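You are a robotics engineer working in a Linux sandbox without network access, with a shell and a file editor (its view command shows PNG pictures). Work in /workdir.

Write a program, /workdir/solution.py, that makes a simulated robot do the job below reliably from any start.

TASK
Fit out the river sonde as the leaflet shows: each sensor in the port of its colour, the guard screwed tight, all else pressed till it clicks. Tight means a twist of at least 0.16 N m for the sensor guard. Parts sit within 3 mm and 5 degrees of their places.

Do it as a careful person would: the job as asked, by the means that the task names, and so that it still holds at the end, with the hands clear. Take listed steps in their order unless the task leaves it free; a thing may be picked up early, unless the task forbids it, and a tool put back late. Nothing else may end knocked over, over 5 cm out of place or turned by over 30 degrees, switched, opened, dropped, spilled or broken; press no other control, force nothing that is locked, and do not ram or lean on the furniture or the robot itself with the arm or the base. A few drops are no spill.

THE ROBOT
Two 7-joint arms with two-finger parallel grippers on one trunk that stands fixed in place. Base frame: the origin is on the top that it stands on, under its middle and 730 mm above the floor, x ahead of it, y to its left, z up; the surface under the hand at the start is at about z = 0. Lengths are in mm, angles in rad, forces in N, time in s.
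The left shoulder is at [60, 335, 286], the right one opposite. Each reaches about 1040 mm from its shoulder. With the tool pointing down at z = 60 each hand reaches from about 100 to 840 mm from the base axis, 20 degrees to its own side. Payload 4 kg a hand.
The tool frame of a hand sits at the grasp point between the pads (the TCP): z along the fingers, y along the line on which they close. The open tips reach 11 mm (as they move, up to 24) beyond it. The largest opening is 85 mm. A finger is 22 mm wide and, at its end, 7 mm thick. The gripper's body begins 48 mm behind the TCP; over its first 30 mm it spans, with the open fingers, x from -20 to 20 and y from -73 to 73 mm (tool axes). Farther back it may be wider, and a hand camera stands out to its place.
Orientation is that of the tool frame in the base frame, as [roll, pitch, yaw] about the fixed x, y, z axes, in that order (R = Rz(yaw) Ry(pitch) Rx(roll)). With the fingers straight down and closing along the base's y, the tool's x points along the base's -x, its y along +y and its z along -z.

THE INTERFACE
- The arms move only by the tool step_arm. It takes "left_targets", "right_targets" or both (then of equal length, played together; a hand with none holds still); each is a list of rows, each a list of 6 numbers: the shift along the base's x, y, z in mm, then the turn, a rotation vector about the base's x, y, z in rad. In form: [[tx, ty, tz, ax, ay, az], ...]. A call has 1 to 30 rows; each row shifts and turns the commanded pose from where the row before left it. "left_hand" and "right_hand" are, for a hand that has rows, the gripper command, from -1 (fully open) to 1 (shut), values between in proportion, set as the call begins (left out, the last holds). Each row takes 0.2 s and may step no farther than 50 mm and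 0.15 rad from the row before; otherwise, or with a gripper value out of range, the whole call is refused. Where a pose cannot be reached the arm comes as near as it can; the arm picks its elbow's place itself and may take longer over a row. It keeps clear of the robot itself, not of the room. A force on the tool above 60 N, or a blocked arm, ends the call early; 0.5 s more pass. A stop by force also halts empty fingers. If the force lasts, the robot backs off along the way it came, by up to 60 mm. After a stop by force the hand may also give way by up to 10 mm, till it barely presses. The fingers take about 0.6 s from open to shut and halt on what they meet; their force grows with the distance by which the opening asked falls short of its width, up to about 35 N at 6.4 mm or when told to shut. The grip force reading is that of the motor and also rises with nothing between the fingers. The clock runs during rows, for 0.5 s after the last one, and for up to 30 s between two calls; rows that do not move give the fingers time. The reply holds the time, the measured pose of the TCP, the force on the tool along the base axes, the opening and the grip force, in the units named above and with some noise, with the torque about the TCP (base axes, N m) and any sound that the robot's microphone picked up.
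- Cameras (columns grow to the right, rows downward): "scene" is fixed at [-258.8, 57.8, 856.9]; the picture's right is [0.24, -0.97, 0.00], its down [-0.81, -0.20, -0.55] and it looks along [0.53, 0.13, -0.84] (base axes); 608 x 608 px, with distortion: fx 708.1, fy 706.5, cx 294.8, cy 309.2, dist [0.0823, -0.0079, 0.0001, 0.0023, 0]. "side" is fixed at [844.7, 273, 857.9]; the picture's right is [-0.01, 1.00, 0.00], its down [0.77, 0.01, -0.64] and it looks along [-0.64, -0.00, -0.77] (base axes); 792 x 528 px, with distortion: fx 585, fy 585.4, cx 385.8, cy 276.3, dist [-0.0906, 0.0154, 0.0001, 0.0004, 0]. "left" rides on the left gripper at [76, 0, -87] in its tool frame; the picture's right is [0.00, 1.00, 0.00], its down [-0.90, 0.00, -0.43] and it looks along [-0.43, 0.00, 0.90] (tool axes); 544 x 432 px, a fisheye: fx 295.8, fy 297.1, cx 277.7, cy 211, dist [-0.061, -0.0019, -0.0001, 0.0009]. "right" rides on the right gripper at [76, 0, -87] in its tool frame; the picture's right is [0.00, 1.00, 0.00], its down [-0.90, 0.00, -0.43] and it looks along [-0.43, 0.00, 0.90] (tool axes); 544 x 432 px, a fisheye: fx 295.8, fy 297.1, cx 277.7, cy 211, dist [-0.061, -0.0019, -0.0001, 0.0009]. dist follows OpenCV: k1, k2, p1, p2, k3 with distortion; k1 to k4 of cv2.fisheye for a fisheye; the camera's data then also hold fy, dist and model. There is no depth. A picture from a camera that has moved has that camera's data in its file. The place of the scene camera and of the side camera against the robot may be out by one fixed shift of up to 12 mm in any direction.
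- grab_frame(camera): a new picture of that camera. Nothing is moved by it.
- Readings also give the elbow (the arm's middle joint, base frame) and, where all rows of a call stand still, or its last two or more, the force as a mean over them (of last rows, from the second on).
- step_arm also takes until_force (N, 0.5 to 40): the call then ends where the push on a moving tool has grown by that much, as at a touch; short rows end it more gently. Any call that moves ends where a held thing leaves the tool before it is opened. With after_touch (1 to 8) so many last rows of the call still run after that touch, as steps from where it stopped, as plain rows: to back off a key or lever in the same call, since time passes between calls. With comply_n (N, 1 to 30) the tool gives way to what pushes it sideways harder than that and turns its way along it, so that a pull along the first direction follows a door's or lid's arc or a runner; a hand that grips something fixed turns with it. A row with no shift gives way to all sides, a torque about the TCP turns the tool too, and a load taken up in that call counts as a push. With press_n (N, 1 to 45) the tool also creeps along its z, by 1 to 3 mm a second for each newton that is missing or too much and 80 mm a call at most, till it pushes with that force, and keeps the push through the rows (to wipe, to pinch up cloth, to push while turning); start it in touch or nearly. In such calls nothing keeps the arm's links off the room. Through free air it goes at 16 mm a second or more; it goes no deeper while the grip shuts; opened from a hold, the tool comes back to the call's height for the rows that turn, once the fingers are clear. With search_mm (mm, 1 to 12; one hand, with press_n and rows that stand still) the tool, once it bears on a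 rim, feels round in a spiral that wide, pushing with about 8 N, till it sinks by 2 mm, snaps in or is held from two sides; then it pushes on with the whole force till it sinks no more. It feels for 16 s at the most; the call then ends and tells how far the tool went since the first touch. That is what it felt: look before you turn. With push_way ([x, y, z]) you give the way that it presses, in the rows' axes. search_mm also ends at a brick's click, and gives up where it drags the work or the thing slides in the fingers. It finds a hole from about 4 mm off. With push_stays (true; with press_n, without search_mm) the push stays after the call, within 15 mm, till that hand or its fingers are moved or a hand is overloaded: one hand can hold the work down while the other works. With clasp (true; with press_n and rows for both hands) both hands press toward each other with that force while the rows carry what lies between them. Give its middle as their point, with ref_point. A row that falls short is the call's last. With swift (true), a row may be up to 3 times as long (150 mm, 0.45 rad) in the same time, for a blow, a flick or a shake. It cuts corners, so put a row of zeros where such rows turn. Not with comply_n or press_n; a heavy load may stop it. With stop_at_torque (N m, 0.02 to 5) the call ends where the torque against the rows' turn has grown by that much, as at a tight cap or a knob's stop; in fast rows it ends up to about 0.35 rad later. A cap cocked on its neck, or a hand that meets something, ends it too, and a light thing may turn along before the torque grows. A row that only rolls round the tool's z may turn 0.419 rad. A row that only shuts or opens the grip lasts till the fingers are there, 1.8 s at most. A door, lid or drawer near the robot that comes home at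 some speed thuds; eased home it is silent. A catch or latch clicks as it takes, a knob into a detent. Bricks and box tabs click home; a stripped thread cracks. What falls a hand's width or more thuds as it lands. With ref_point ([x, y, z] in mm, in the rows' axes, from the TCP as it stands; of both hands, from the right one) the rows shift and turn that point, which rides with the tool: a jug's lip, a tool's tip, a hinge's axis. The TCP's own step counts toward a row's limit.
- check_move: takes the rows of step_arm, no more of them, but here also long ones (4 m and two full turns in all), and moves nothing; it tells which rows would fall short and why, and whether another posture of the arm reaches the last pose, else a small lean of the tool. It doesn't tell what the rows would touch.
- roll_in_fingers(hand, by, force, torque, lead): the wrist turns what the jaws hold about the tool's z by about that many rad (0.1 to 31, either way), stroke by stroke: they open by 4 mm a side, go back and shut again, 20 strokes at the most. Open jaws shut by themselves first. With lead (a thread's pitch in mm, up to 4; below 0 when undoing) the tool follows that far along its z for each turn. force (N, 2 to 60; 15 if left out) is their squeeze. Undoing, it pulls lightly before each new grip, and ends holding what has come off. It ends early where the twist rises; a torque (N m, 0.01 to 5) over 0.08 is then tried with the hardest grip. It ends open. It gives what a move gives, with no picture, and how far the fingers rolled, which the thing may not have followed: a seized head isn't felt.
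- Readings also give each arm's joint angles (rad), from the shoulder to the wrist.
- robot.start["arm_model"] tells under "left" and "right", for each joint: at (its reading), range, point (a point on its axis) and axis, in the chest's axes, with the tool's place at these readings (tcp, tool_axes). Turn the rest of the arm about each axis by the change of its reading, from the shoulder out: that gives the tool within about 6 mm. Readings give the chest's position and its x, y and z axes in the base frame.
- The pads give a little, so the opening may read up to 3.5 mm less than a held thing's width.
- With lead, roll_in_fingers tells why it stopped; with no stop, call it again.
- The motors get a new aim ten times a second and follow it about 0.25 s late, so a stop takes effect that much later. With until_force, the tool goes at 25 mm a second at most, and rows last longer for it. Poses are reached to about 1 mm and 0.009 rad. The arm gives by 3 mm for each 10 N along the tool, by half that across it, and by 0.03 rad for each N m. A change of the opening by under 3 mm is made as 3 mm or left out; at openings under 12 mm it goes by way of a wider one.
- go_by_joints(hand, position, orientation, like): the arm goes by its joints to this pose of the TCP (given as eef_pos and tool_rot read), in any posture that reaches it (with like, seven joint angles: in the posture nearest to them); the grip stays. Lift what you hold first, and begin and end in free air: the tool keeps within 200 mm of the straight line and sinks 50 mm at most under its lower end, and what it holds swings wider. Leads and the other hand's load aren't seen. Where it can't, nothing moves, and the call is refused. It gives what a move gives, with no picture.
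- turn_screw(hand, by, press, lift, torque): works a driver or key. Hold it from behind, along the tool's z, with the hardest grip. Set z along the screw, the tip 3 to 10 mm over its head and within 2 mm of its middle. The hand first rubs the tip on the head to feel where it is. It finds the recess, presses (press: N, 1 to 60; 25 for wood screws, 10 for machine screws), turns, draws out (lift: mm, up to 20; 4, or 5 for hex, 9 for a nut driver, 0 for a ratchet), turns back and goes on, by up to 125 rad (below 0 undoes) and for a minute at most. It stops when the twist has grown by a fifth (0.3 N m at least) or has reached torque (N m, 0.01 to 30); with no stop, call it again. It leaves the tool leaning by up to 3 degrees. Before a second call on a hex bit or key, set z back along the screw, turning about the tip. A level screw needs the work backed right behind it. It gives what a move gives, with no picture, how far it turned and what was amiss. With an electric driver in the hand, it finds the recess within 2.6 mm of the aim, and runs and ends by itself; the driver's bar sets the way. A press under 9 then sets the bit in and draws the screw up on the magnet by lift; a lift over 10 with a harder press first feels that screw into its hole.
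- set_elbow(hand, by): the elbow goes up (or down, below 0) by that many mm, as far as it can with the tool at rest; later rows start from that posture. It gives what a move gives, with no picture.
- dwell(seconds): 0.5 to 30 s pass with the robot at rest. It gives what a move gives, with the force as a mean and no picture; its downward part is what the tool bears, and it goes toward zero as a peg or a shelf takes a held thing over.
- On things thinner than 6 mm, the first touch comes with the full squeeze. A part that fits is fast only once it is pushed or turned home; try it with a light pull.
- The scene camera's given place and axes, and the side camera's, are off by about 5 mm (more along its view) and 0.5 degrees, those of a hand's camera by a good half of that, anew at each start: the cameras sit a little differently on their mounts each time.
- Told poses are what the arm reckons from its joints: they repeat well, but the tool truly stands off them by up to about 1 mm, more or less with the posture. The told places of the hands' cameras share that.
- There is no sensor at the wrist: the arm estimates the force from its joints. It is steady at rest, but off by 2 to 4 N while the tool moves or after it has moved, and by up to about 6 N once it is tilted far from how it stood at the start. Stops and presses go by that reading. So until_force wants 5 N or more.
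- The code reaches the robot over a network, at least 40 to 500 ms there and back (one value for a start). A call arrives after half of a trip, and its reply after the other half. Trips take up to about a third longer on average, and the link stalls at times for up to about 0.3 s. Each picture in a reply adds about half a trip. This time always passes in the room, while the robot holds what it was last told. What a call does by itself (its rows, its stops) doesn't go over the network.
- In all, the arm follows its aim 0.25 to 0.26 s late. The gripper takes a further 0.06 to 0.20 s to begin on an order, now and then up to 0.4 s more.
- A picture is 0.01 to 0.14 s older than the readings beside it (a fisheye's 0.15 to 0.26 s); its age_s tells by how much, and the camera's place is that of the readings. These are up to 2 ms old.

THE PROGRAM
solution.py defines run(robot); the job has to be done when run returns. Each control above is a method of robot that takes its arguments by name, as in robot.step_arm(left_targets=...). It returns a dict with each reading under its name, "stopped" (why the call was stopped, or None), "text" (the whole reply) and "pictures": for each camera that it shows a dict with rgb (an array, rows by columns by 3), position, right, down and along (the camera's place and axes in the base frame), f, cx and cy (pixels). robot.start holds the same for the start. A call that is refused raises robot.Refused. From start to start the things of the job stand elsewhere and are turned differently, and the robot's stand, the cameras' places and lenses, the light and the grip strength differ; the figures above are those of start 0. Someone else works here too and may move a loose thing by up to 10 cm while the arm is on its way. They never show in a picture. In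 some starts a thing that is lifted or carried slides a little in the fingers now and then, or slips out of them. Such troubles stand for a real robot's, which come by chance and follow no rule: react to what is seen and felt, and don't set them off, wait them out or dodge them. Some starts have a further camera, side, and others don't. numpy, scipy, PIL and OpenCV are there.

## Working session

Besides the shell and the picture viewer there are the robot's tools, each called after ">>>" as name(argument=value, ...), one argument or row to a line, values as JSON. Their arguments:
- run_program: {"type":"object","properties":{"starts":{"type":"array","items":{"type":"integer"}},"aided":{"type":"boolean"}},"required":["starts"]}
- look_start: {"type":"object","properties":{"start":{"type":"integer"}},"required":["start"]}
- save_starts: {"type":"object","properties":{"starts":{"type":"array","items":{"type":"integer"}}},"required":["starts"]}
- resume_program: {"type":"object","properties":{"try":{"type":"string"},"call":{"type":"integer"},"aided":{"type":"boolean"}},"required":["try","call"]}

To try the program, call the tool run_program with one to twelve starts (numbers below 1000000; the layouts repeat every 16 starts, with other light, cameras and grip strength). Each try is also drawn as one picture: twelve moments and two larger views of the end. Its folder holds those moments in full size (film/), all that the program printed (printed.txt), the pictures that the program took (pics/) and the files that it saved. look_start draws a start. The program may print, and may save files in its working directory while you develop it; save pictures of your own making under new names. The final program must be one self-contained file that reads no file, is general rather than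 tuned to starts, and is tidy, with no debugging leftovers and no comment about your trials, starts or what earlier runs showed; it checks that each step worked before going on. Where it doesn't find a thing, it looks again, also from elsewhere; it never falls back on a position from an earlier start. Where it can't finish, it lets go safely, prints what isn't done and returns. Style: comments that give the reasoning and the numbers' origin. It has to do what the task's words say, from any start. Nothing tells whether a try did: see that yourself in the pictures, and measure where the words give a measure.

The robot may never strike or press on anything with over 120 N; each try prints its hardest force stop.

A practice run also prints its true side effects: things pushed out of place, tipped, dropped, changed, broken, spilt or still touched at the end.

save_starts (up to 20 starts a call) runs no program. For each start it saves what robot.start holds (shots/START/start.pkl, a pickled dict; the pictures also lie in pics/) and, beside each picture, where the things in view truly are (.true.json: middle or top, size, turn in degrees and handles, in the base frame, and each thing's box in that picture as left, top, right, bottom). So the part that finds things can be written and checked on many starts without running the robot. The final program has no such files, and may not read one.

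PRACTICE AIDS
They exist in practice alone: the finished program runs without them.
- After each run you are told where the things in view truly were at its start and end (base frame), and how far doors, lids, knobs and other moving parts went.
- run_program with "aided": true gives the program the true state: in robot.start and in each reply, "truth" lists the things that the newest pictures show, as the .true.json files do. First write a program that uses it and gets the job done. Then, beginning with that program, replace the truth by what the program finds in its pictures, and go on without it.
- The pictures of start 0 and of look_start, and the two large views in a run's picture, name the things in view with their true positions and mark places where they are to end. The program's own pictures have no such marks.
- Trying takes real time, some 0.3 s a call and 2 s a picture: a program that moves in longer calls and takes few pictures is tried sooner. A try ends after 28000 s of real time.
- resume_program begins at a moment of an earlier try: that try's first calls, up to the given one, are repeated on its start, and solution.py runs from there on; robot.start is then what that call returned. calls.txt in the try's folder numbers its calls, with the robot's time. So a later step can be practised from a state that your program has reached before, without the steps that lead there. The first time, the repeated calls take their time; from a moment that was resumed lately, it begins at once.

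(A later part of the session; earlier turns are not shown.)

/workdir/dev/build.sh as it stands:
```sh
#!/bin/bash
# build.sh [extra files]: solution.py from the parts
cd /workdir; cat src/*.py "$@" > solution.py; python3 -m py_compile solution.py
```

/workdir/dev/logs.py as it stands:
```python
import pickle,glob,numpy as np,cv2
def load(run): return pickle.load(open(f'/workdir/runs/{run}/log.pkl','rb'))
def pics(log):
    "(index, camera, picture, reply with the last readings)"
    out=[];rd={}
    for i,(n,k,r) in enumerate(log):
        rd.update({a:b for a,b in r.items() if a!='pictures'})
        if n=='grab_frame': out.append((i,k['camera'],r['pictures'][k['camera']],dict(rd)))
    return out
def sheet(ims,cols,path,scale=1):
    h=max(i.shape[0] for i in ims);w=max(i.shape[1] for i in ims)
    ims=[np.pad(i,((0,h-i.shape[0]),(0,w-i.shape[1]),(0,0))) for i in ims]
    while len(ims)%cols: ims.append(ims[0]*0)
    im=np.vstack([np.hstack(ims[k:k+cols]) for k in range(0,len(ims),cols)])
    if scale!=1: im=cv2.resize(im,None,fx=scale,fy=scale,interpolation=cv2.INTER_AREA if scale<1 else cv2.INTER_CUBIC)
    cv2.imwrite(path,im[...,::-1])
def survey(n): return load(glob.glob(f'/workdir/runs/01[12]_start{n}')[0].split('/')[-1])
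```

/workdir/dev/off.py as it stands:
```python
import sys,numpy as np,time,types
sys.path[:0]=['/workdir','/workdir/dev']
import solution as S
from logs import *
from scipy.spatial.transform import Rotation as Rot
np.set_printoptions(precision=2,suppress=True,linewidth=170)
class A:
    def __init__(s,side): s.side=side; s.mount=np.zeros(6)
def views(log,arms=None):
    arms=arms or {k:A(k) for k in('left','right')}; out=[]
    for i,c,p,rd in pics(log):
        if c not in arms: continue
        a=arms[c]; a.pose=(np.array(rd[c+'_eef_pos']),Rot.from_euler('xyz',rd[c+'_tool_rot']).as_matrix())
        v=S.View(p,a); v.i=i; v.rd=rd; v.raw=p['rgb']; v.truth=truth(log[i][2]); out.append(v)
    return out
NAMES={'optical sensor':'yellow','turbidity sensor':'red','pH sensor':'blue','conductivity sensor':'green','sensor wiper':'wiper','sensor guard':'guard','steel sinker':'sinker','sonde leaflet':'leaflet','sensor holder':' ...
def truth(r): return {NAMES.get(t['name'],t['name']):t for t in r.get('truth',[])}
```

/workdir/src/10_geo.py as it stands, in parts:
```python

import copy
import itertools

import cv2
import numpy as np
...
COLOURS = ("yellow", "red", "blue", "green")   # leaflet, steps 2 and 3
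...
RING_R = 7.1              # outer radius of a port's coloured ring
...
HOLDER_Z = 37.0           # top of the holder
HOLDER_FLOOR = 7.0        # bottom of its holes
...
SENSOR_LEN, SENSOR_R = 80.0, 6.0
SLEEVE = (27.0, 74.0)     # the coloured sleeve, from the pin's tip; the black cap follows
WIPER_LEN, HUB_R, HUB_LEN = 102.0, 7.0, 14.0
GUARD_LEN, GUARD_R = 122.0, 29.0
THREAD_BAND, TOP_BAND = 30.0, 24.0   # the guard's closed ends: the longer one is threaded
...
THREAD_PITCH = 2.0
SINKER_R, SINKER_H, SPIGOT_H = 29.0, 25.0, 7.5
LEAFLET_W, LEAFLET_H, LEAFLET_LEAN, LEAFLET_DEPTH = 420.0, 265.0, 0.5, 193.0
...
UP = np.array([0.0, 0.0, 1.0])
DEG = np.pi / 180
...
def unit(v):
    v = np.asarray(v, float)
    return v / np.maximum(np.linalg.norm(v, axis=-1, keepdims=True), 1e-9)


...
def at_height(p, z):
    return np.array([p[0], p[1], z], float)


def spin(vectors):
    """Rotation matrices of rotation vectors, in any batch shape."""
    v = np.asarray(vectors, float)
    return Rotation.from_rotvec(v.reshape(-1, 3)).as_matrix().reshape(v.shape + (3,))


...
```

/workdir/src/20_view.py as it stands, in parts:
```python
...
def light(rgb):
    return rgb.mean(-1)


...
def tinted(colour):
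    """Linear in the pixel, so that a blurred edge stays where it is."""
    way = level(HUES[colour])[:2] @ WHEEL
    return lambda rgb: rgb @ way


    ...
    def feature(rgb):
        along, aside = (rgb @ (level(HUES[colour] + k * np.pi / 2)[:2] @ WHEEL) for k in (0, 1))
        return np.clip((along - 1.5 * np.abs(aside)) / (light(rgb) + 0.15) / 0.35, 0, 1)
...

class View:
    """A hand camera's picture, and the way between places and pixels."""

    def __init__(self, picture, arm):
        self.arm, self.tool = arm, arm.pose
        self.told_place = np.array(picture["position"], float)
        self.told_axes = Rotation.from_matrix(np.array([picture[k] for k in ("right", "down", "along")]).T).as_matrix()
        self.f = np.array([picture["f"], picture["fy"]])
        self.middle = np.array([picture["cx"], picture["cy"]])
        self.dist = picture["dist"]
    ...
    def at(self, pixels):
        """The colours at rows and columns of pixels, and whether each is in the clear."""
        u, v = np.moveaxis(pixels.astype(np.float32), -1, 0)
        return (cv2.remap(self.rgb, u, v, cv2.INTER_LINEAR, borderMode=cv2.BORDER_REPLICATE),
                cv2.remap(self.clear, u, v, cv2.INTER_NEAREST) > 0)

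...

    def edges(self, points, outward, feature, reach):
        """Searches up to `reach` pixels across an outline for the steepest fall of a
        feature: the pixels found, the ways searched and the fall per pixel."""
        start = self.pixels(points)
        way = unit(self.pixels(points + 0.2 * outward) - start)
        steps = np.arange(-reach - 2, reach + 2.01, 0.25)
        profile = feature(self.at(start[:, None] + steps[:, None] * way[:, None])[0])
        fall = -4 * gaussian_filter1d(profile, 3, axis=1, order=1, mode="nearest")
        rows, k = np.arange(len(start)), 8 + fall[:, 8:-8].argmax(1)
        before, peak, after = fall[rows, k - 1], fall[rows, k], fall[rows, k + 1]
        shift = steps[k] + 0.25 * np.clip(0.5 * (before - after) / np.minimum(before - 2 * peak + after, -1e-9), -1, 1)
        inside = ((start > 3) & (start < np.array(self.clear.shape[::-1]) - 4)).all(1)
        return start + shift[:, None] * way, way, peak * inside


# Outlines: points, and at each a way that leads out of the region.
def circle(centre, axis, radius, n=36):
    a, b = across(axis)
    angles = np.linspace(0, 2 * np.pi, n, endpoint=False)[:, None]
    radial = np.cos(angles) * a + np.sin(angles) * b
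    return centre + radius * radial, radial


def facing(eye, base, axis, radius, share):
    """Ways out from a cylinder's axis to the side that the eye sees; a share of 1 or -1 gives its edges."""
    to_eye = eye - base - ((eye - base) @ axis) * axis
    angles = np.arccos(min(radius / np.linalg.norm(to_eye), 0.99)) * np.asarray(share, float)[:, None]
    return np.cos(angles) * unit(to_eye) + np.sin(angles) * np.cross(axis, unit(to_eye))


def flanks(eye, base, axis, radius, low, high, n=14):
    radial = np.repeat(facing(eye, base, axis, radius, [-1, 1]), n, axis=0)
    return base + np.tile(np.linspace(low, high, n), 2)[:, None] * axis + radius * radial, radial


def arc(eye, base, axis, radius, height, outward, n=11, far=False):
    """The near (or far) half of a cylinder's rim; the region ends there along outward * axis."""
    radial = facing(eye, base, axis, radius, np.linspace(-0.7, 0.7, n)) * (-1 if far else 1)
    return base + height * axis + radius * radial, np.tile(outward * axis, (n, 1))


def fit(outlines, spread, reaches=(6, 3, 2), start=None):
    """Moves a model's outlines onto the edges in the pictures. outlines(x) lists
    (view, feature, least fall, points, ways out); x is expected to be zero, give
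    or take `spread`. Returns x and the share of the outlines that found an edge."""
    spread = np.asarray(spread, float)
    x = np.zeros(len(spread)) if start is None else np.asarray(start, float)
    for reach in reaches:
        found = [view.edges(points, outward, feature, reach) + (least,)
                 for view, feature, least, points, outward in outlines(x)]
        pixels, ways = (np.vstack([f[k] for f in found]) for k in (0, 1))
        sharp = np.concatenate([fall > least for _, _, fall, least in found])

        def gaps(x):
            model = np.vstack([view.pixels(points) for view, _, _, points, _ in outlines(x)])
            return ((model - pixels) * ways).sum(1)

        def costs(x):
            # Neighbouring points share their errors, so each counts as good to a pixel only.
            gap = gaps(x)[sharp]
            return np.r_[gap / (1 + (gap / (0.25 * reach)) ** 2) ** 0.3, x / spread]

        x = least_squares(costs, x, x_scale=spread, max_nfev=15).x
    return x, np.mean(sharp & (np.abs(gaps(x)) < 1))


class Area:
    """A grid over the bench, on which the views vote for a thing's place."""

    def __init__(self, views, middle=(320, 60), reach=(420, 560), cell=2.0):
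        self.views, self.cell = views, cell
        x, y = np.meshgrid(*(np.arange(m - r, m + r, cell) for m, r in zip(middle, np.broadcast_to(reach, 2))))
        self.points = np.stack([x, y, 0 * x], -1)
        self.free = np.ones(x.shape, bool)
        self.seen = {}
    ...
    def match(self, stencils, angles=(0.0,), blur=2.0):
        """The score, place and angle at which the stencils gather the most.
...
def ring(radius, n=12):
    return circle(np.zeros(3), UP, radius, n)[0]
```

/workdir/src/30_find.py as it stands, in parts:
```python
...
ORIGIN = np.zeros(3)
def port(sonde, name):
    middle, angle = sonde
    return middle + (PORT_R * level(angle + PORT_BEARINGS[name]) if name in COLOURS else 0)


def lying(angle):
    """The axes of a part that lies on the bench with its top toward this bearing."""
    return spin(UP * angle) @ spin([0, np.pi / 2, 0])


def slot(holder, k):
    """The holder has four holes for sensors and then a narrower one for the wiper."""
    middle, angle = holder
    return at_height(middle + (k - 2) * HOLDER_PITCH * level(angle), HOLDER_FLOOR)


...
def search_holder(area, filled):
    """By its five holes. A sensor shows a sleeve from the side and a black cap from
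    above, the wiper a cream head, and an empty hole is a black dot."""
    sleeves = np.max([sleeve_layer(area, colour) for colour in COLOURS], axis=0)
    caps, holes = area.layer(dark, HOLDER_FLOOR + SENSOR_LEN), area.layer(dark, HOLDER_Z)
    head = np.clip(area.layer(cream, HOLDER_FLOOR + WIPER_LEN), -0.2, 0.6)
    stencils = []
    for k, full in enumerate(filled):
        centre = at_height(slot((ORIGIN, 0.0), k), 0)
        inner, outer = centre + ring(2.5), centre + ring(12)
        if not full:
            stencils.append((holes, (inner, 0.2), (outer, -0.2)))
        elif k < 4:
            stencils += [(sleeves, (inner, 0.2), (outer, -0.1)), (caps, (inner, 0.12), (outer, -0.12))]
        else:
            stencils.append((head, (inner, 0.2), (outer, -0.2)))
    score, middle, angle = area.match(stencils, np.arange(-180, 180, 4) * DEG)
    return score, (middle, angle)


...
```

View /workdir/dev/o.png

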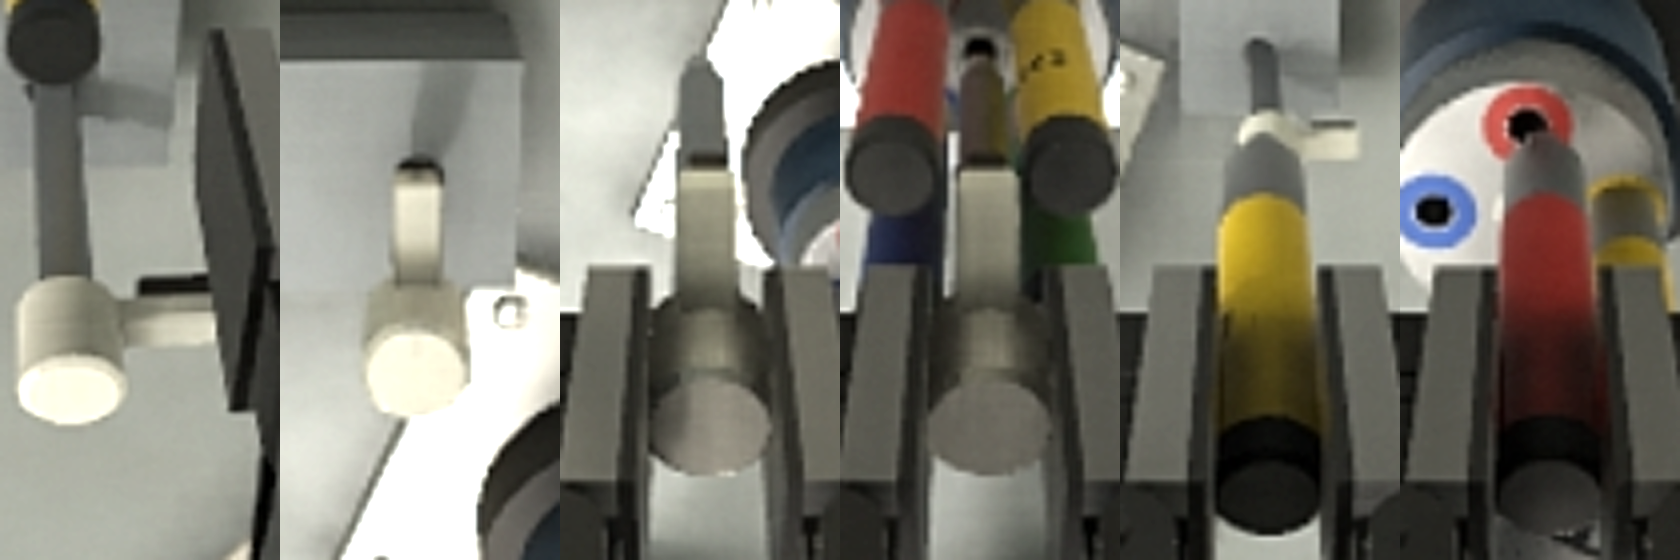

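```bash
cd /workdir; python - <<'E'
s=open('src/20_view.py').read()
a=s.index('    def edges(');b=s.index('# Outlines: points')
s=s[:a]+'''    def edges(self, edge, points, outward, reach):
        """Searches up to `reach` pixels across an outline for the steepest fall of a
        feature: the pixels found, the ways searched and where there was an edge."""
        start = self.pixels(points)
        way = unit(self.pixels(points + 0.2 * outward) - start)
        steps = np.arange(-reach - 2, reach + 2.01, 0.25)
        line, beside = start[:, None] + steps[:, None] * way[:, None], way[:, None, ::-1] * [1, -1]
        profile = edge.feature(np.mean([self.at(line + k * beside)[0] for k in (-1, 0, 1)], axis=0))
        fall = -4 * gaussian_filter1d(profile, 3, axis=1, order=1, mode="nearest")
        fall = np.abs(fall) if edge.either_way else fall
        rows, k = np.arange(len(start)), 8 + fall[:, 8:-8].argmax(1)
        before, peak, after = fall[rows, k - 1], fall[rows, k], fall[rows, k + 1]
        shift = steps[k] + 0.25 * np.clip(0.5 * (before - after) / np.minimum(before - 2 * peak + after, -1e-9), -1, 1)
        inside = ((start > 3) & (start < np.array(self.clear.shape[::-1]) - 4)).all(1)
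        return start + shift[:, None] * way, way, inside & (peak > edge.least) & (peak >= np.maximum(before, after))


'''+s[b:]
a=s.index('def fit(');b=s.index('class Area')
s=s[:a]+'''def line(a, b, outward, n=8):
    return np.linspace(a, b, n), np.tile(outward, (n, 1))


def fit(outlines, spread, reaches=(6, 3, 2), start=None):
    """Moves a model's outlines onto the edges in the pictures. outlines(x) lists
    (view, edge, points, ways out); x is expected to be zero, give or take
    `spread`. Returns x and the share of the outlines that lies on an edge."""
    spread = np.asarray(spread, float)
    x = np.zeros(len(spread)) if start is None else np.asarray(start, float)
    for reach in reaches:
        found = [view.edges(*outline, reach) for view, *outline in outlines(x)]
        pixels, ways, sharp = (np.concatenate(column) for column in zip(*found))

        def gaps(x):
            model = np.vstack([view.pixels(points) for view, _, points, _ in outlines(x)])
            return ((model - pixels) * ways).sum(1)

        def costs(x):
            # Neighbouring points share their errors, so each counts as good to a
            # pixel only, and one that has found some other edge counts for little.
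            gap = gaps(x)[sharp]
            return np.r_[gap / (1 + (gap / (0.3 * reach)) ** 2) ** 0.35, x / spread]

        x = least_squares(costs, x, x_scale=spread, max_nfev=12).x
    return x, np.mean(sharp & (np.abs(gaps(x)) < 1))


'''+s[b:]
s=s.replace('''class View:
''','''# What makes an edge: a feature, its least fall per pixel, and whether a rise will do as well.
Edge = namedtuple("Edge", "feature least either_way", defaults=[False])


class View:
''')
open('src/20_view.py','w').write(s)
s=open('src/10_geo.py').read()
s=s.replace("import copy\nimport itertools\n","import itertools\nfrom collections import namedtuple\n")
s=s.replace("GUARD_LEN, GUARD_R = 122","BRUSH_TOP, BRUSH_REACH, BRUSH_WIDTH = 96.0, 21.0, 6.0    # the arm that carries its brush\nGUARD_LEN, GUARD_R = 122")
s=s.replace("SINKER_R, SINKER_H, SPIGOT_H = 29.0, 25.0, 7.5","SINKER_R, SINKER_H, SPIGOT_H, CHAMFER = 29.0, 25.0, 7.5, 2.5")
open('src/10_geo.py','w').write(s)
s=open('src/30_find.py').read()
a=s.index('    stencils = []\n    for k, full');b=s.index('    score, middle, angle = area.match(stencils, np.arange(-180, 180, 4)')
s=s[:a]+'''    stencils = []
    for layer, slots, within, around in ((sleeves, [k for k in range(4) if filled[k]], 0.2, -0.1),
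                                         (caps, [k for k in range(4) if filled[k]], 0.12, -0.12),
                                         (head, [4] if filled[4] else [], 0.2, -0.2),
                                         (holes, [k for k in range(5) if not filled[k]], 0.2, -0.2)):
        centres = [at_height(slot((ORIGIN, 0.0), k), 0) for k in slots]
        if centres:
            stencils.append((layer, *[(c + ring(2.5), within) for c in centres],
                             *[(c + ring(12), around) for c in centres]))
'''+s[b:]
s+='''

def outlines_of(name, view, pose, free):
    """The edges that a part shows to a view; `free` is false while its pin is in a hole."""
    base, (front, side, axis) = pose[0], pose[1].T

    def rod(radius):
        return view.place, base, axis, radius

    if name in COLOURS:
        sleeve, low = Edge(tinted(name), 0.015), SLEEVE[0] if free else HOLDER_Z - HOLDER_FLOOR + 4
        lines = [(sleeve, flanks(*rod(SENSOR_R), low + 2, SLEEVE[1] - 2)), (sleeve, arc(*rod(SENSOR_R), SLEEVE[1], 1)),
                 (Edge(light, 0.03, True), arc(*rod(SENSOR_R), SENSOR_LEN, 1, far=True))]
        lines += [(sleeve, arc(*rod(SENSOR_R), low, -1))] * free
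    elif name == "wiper":
        head, top = Edge(cream, 0.03, True), base + BRUSH_TOP * axis
        near, far = top + (HUB_R + 2) * front, top + (BRUSH_REACH - 1) * front
        lines = [(head, arc(*rod(HUB_R), WIPER_LEN, 1, far=True)),
                 (head, flanks(*rod(HUB_R), WIPER_LEN - HUB_LEN + 2, WIPER_LEN - 2, 5))]
        lines += [(head, line(near + way * BRUSH_WIDTH / 2, far + way * BRUSH_WIDTH / 2, way)) for way in (side, -side)]
        lines += [(Edge(light, 0.03, True), flanks(*rod(SHAFT_R), 12, 45, 8))] * free
    elif name == "guard":
        black, along = Edge(lambda rgb: -light(rgb), 0.04), (view.place - base) @ axis
        lines = [(black, flanks(*rod(GUARD_R), low, low + TOP_BAND - 6, 8)) for low in (3, GUARD_LEN - TOP_BAND + 3)]
        lines += [(black, arc(*rod(GUARD_R), 0, -1, 15, far=along < 0)),
                  (black, arc(*rod(GUARD_R), GUARD_LEN, 1, 15, far=along > GUARD_LEN))]
    else:
        steel = Edge(light, 0.008, True)
        lines = [(steel, circle(base + SINKER_H * axis, axis, SINKER_R - CHAMFER, 48)),
                 (steel, arc(*rod(SINKER_R), SPIGOT_H, -1, 15))]
    return [(view, edge, *outline) for edge, outline in lines]


def fit_part(name, views, pose, pivot, axes, spread, free, reaches=(8, 4, 2), start=None):
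    """Fits a pose that may shift along the given axes and turn round them at the pivot."""
    def moved(x):
        turn = spin(axes @ x[3:])
        return pivot + axes @ x[:3] + turn @ (pose[0] - pivot), turn @ pose[1]

    x, share = fit(lambda x: [o for view in views for o in outlines_of(name, view, moved(x), free)],
                   spread, reaches, start)
    return share, moved(x), x


def calibrate(arm, views, sonde):
    """Finds the camera's error on its mount together with the sonde's place, from
    the ports' rings as seen from several sides. Returns the share that fits."""
    def outlines(x):
        arm.mount, arm.sonde = x[:6], (sonde[0] + x[6:9], sonde[1] + x[9])
        return [(view, Edge(tinted(c), 0.02), *circle(port(arm.sonde, c), UP, RING_R + x[10], 16))
                for view in views for c in COLOURS]

    # The mount is said to be off by about 3 mm and 0.3 degrees; the face's height is known.
    x, share = fit(outlines, [3, 3, 4] + [0.3 * DEG] * 3 + [10, 10, 0.3, 10 * DEG, 0.3], (6, 4, 2, 2))
    outlines(x)
    return share


def foot_evidence(views, pose):
    """Positive if the guard's windows end where they would with its longer band at the base."""
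    base, axis, evidence = pose[0], pose[1][:, 2], 0.0
    for view in views:
        radial = facing(view.place, base, axis, GUARD_R, np.linspace(-0.75, 0.75, 41))
        for s, sign in ((THREAD_BAND, 1), (GUARD_LEN - TOP_BAND, 1), (TOP_BAND, -1), (GUARD_LEN - THREAD_BAND, -1)):
            across_edge = base + GUARD_R * radial[:, None] + (s + np.array([-2, -1, 1, 2]))[:, None] * axis
            tone = np.log(light(view.at(view.pixels(across_edge))[0]) + 0.1)
            evidence += sign * np.abs(gaussian_filter1d(tone @ [-1, -1, 1, 1], 1.0)).mean() / 2
    return evidence / len(views)
'''
open('src/30_find.py','w').write(s)
s=open('src/10_geo.py').read()
s=s.replace("WIPER_LEN, HUB_R, HUB_LEN = 102.0, 7.0, 14.0","WIPER_LEN, SHAFT_R, HUB_R, HUB_LEN = 102.0, 4.0, 7.0, 14.0")
open('src/10_geo.py','w').write(s)
E
cat >> dev/off.py <<'E'
def draw(v,outl,z=4,pad=25,gain=150):
    px=[v.pixels(o[2]) for o in outl if o[0] is v];al=np.vstack(px)
    lo=np.maximum(al.min(0).astype(int)-pad,0);hi=al.max(0).astype(int)+pad
    im=np.clip(v.rgb[lo[1]:hi[1],lo[0]:hi[0]]*gain,0,255).astype(np.uint8)
    if z is None: z=min(440/im.shape[0],300/im.shape[1])
    im=cv2.resize(im,None,fx=z,fy=z,interpolation=cv2.INTER_CUBIC)
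    for p in al: cv2.circle(im,tuple((((p-lo+.5)*z-.5)*4).round().astype(int).tolist()),4,(255,0,255),-1,cv2.LINE_AA,2)
    return im
E
cat > dev/t5.py <<'E'
from off import *
arms={k:A(k) for k in('left','right')};R=arms['right']
V=views(load('004_start1'),arms)
V=[v for v in V if v.arm is R]
C=[v for v in V if np.linalg.norm(v.pixels([270,30,83])-[277,160])<170 and v.tool[0][2]<330][:8]
print(len(C),S.calibrate(R,C,(np.array([271,29,83.]),0.02)),R.mount[:3],R.mount[3:]/S.DEG,R.sonde)
ims=[]
def get(r,i): return [v for v in views(load(r+'_start1'),arms) if v.i==i][0]
I=np.eye(3);D=S.DEG
def tp(v,n,L):
    t=v.truth[n];return np.array(t['centre'])-[0,0,L/2]
for n,r,i,free in(('yellow','005',6,0),('red','005',29,0),('yellow','005',12,1),('red','005',39,1),('green','005',84,1)):
    v=get(r,i);p=tp(v,n,80)
    sh,pose,x=S.fit_part(n,[v],(p,I),p+[0,0,68],v.tool[1],[5,5,.1 if not free else 1,.001,.001 if not free else .02,.001],free)
    print(n,round(sh,2),x[:3],x[3:]/D,'in tool',v.tool[1].T@(pose[0]-v.tool[0]));ims.append(draw(v,S.outlines_of(n,v,pose,free),None))
for r,i,free in(('006',3,0),('006',9,1),('006',12,1),('006',19,0)):
    v=get(r,i);Rw=S.spin(S.UP*(v.truth['wiper']['yaw']+90)*D);p=tp(v,'wiper',102)-7*Rw[:,0]
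    sh,pose,x=S.fit_part('wiper',[v],(p,Rw),p+[0,0,95],v.tool[1],[5,5,.1 if not free else 1,.001,.001 if not free else .02,.3],free,(4,3,2))
    print('wiper',round(sh,2),x[:3],x[3:]/D);ims.append(draw(v,S.outlines_of('wiper',v,pose,free),None))
for r,i,free in(('006',24,0),('006',32,1)):
    v=get(r,i);Rg=S.lying(v.truth['guard']['yaw']*D);c=np.array(v.truth['guard']['centre'])
    if Rg[:,2]@v.tool[1][:,0]>0: Rg=S.lying(v.truth['guard']['yaw']*D+np.pi)
    sh,pose,x=S.fit_part('guard',[v],(c-61*Rg[:,2],Rg),c,v.tool[1],[5,5,.1 if not free else 3,.001,.001 if not free else .1,.1],free)
    print('guard',round(sh,2),x[:3],x[3:]/D,S.foot_evidence([v],pose));ims.append(draw(v,S.outlines_of('guard',v,pose,free),None))
for r,i,free in(('008',13,0),('008',22,1),('008',19,1)):
    v=get(r,i);p=tp(v,'sinker',25)
    sh,pose,x=S.fit_part('sinker',[v],(p,I),p+[0,0,16],v.tool[1],[5,5,.1 if not free else 1,.001,.001 if not free else .02,.001],free,(4,3,2))
    print('sinker',round(sh,2),x[:3],x[3:]/D);ims.append(draw(v,S.outlines_of('sinker',v,pose,free),None))
sheet(ims,7,'dev/o.png')
E
dev/build.sh; python dev/t5.py
```

```text
8 0.998046875 [-1.19 -0.58 -1.47] [-0.31  0.37 -0.01] (array([269.3 ,  29.17,  83.48]), np.float64(-0.0007455976882342376))
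yellow 0.94 [ 0.1 -1.4  0. ] [ 0.  0. -0.] in tool [ -3.21  -0.96 118.61]
red 0.92 [-0.07 -1.21  0.  ] [ 0.  0. -0.] in tool [ -3.38  -1.32 118.01]
yellow 0.85 [-0.97 -1.03  0.46] [-0.    0.14  0.  ] in tool [-4.36 -0.42 81.17]
red 0.67 [-2.   -0.39 -0.22] [-0.    0.12 -0.  ] in tool [-4.38  0.16 80.58]
green 0.62 [0.76 0.43 0.18] [ 0.   0.4 -0. ] in tool [-2.67 -0.16 80.6 ]
wiper 0.68 [0.11 0.07 0.  ] [ 0.   -0.   -0.62]
wiper 0.57 [-0.56  0.54  0.1 ] [-0.   -0.25  0.48]
wiper 0.42 [0.86 0.01 0.02] [-0.01  0.05  0.56]
wiper 0.86 [-0.64  0.8  -0.  ] [0.   0.   1.83]
guard 0.5 [-0.08 -0.15 -0.02] [ 0.   -0.    0.43] 0.291940434835312
guard 0.15 [ 0.62 -3.06 -0.57] [-0.    0.65 -0.65] 0.0883452719480688
sinker 0.46 [-0.14  0.26  0.  ] [-0.  0.  0.]
sinker 0.46 [-1.26 -0.3  -0.17] [-0.    0.19  0.  ]
sinker 0.51 [-1.13 -0.83  0.38] [-0.   -1.03 -0.  ]
```

View /workdir/dev/o.png

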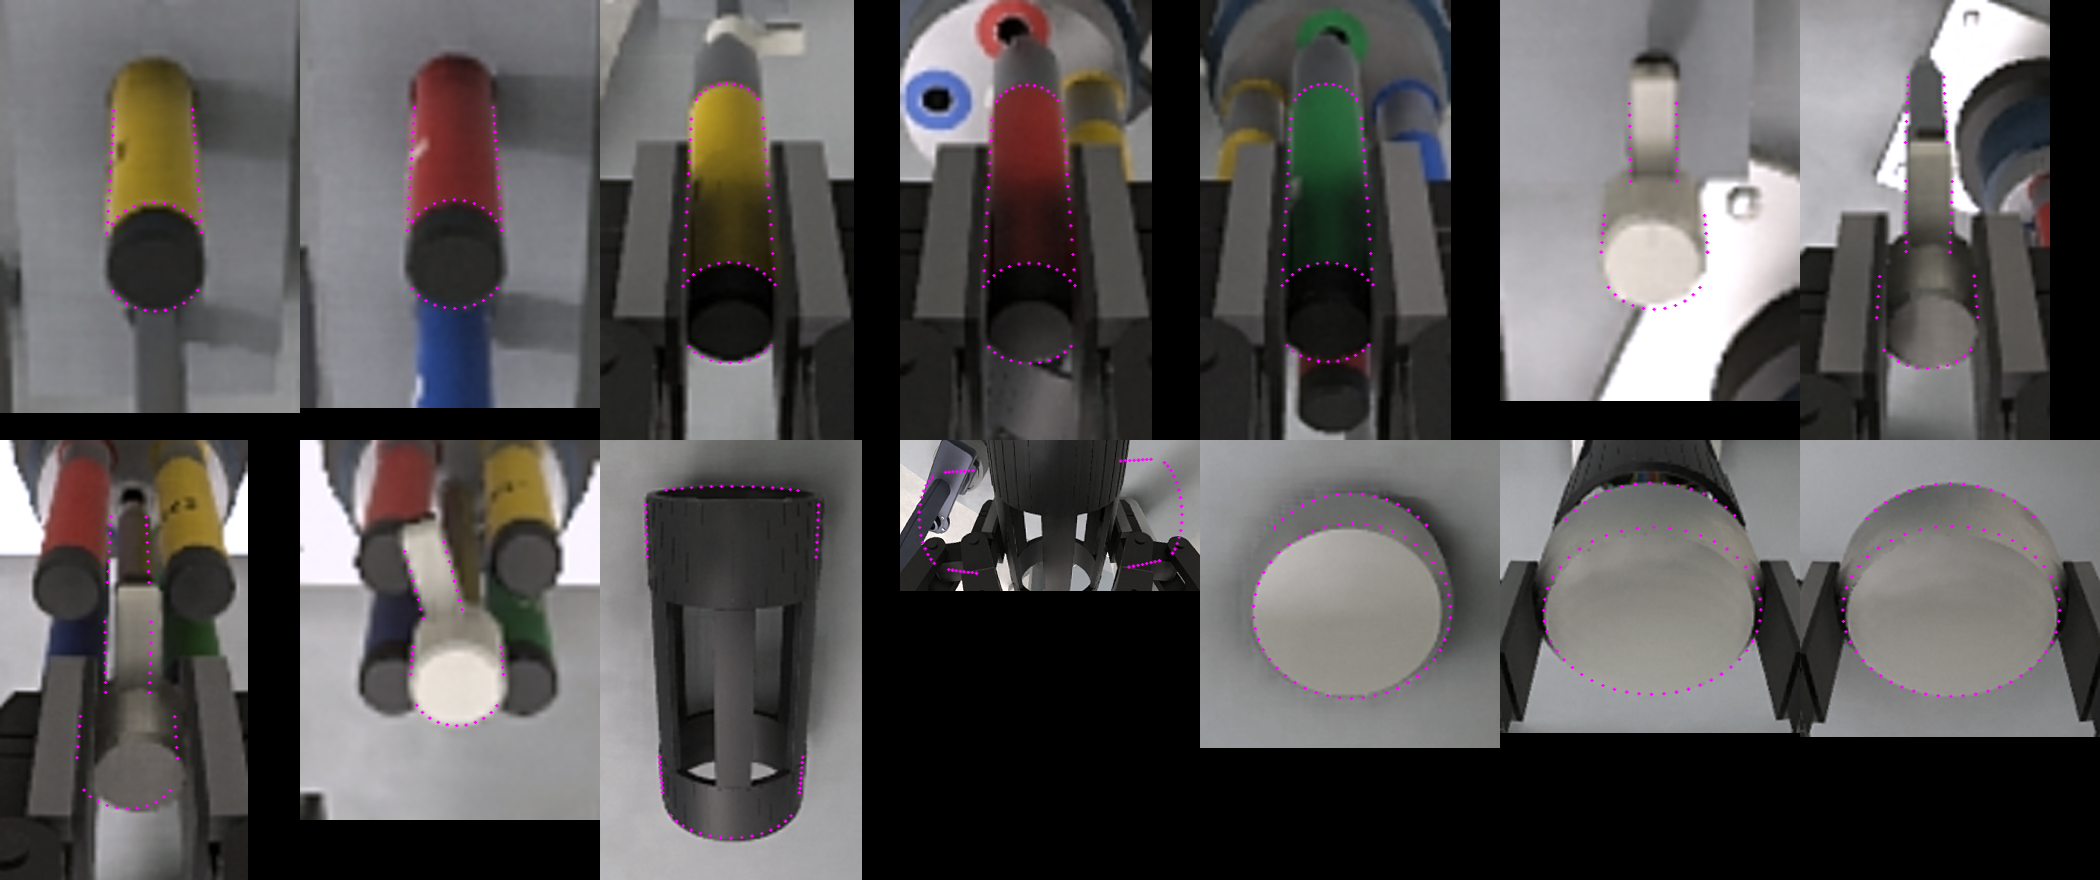

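```bash
cd /workdir; cat >> dev/logs.py <<'E'
def show(log,a=0,b=None,name=None):
    for i,(n,k,r) in list(enumerate(log))[a:b]:
        if n in('check_move','start'): continue
        s=k.get('hand') or k.get('camera') or ('left' if 'left_targets' in k else 'right')
        if n=='grab_frame': print(i,'look',s); continue
        o={a:(round(v,2) if isinstance(v,float) else v) for a,v in k.items() if 'targets' not in a and a not in('hand','like','position','orientation')}
        t=k.get(s+'_targets'); d=(len(t),np.sum(t,0).round(1)[:3].tolist()) if t else n
        tr=[(x['centre'],x['yaw'],x['tilt']) for x in r.get('truth',[]) if name and name in x['name'] and 'holder' not in x['name']]
        print(i,s[0],d,o or '','->',r.get('refused') or (r.get('t'),r[s+'_eef_pos'],'F',r[s+'_wrist_force'],'w',r[s+'_opening']),r.get('heard') or '',(r.get('stopped') or '')[:70],tr or '')
E
python - <<'E'
import sys;sys.path.insert(0,'dev')
from logs import *
show(load('005_start1'),15,25,'optical')
L=load('008_start1');show(L,22,31,'sinker')
L=load('007_start1');print([r['text'][:420] for n,k,r in L if n=='roll_in_fingers'])
E
```

```text
15 r (2, [0.0, 0.0, 0.0])  -> (27.9, [283.3, 15.8, 170.1], 'F', [0.2, 0.5, 0.3], 'w', 11.9)   [([282.0, 18.0, 129.0], 135.0, 0)]
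16 look right
17 r (14, [0.0, 0.0, -21.0]) {'until_force': 6} -> (31.4, [282.8, 15.9, 155.4], 'F', [-0.2, -1.6, 2.1], 'w', 11.9)  stopped in row 12 (right hand): the force on the tool changed by as mu [([281.0, 19.0, 114.0], 135.0, 0)]
18 look right
19 r (14, [0.0, 0.0, -21.0]) {'until_force': 12} -> (33.4, [282.9, 16.0, 155.4], 'F', [-0.7, -0.5, 2.7], 'w', 11.9)  stopped in row 5 (right hand): the force on the tool changed by as muc [([281.0, 19.0, 114.0], 135.0, 0)]
20 r (14, [0.0, 0.0, -21.0]) {'until_force': 20} -> (35.8, [282.6, 16.2, 154.1], 'F', [-1.4, 0.4, 2.5], 'w', 11.9) snap stopped in row 8 (right hand): the force on the tool changed by as muc [([281.0, 19.0, 113.0], 135.0, 0)]
21 look right
22 r (3, [0.0, 0.0, 0.0]) {'right_hand': 0.44} -> (37.6, [283.2, 15.5, 153.8], 'F', [-1.2, 0.0, 1.1], 'w', 23.5)   [([281.0, 19.0, 113.0], 135.0, 0)]
23 r (4, [0.0, 0.0, 60.0])  -> (39.2, [283.4, 15.1, 214.5], 'F', [-0.3, -0.5, 0.5], 'w', 23.5)   [([281.0, 19.0, 113.0], 135.0, 0)]
24 look right
22 look right
23 r (20, [0.0, 0.0, -30.0]) {'until_force': 6} -> (355.2, [269.6, 29.1, 213.2], 'F', [-0.8, -1.1, -1.0], 'w', 57.5)  stopped in row 14 (right hand): the force on the tool changed by as mu [([270.0, 30.0, 196.0], 127.0, 0)]
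24 look right
25 r (10, [0.0, 0.0, 0.0]) {'press_n': 15} -> (358.2, [269.8, 29.3, 213.0], 'F', [-2.4, -3.6, 10.6], 'w', 57.5)   [([270.0, 31.0, 196.0], 127.0, 0)]
26 r (10, [0.0, 0.0, 0.0]) {'press_n': 28} -> (361.0, [269.6, 29.0, 211.5], 'F', [-4.6, -9.8, 23.8], 'w', 57.1) snap  [([270.0, 30.0, 195.0], 127.0, 0)]
27 r (4, [0.0, 0.0, 0.0]) {'right_hand': -1.0} -> (364.0, [269.5, 28.8, 211.5], 'F', [-0.3, -0.4, 2.2], 'w', 84.7)   [([270.0, 30.0, 195.0], 127.0, 0)]
28 r (2, [0.0, 0.0, 0.0])  -> (365.1, [269.5, 28.9, 211.5], 'F', [-0.3, -0.4, 2.2], 'w', 84.7)   [([270.0, 30.0, 195.0], 127.0, 0)]
29 r (2, [0.0, 0.0, 60.0])  -> (366.3, [269.1, 29.7, 259.6], 'F', [0.2, -1.2, 0.8], 'w', 84.7)   [([270.0, 30.0, 195.0], 127.0, 0)]
30 look right
[]
```

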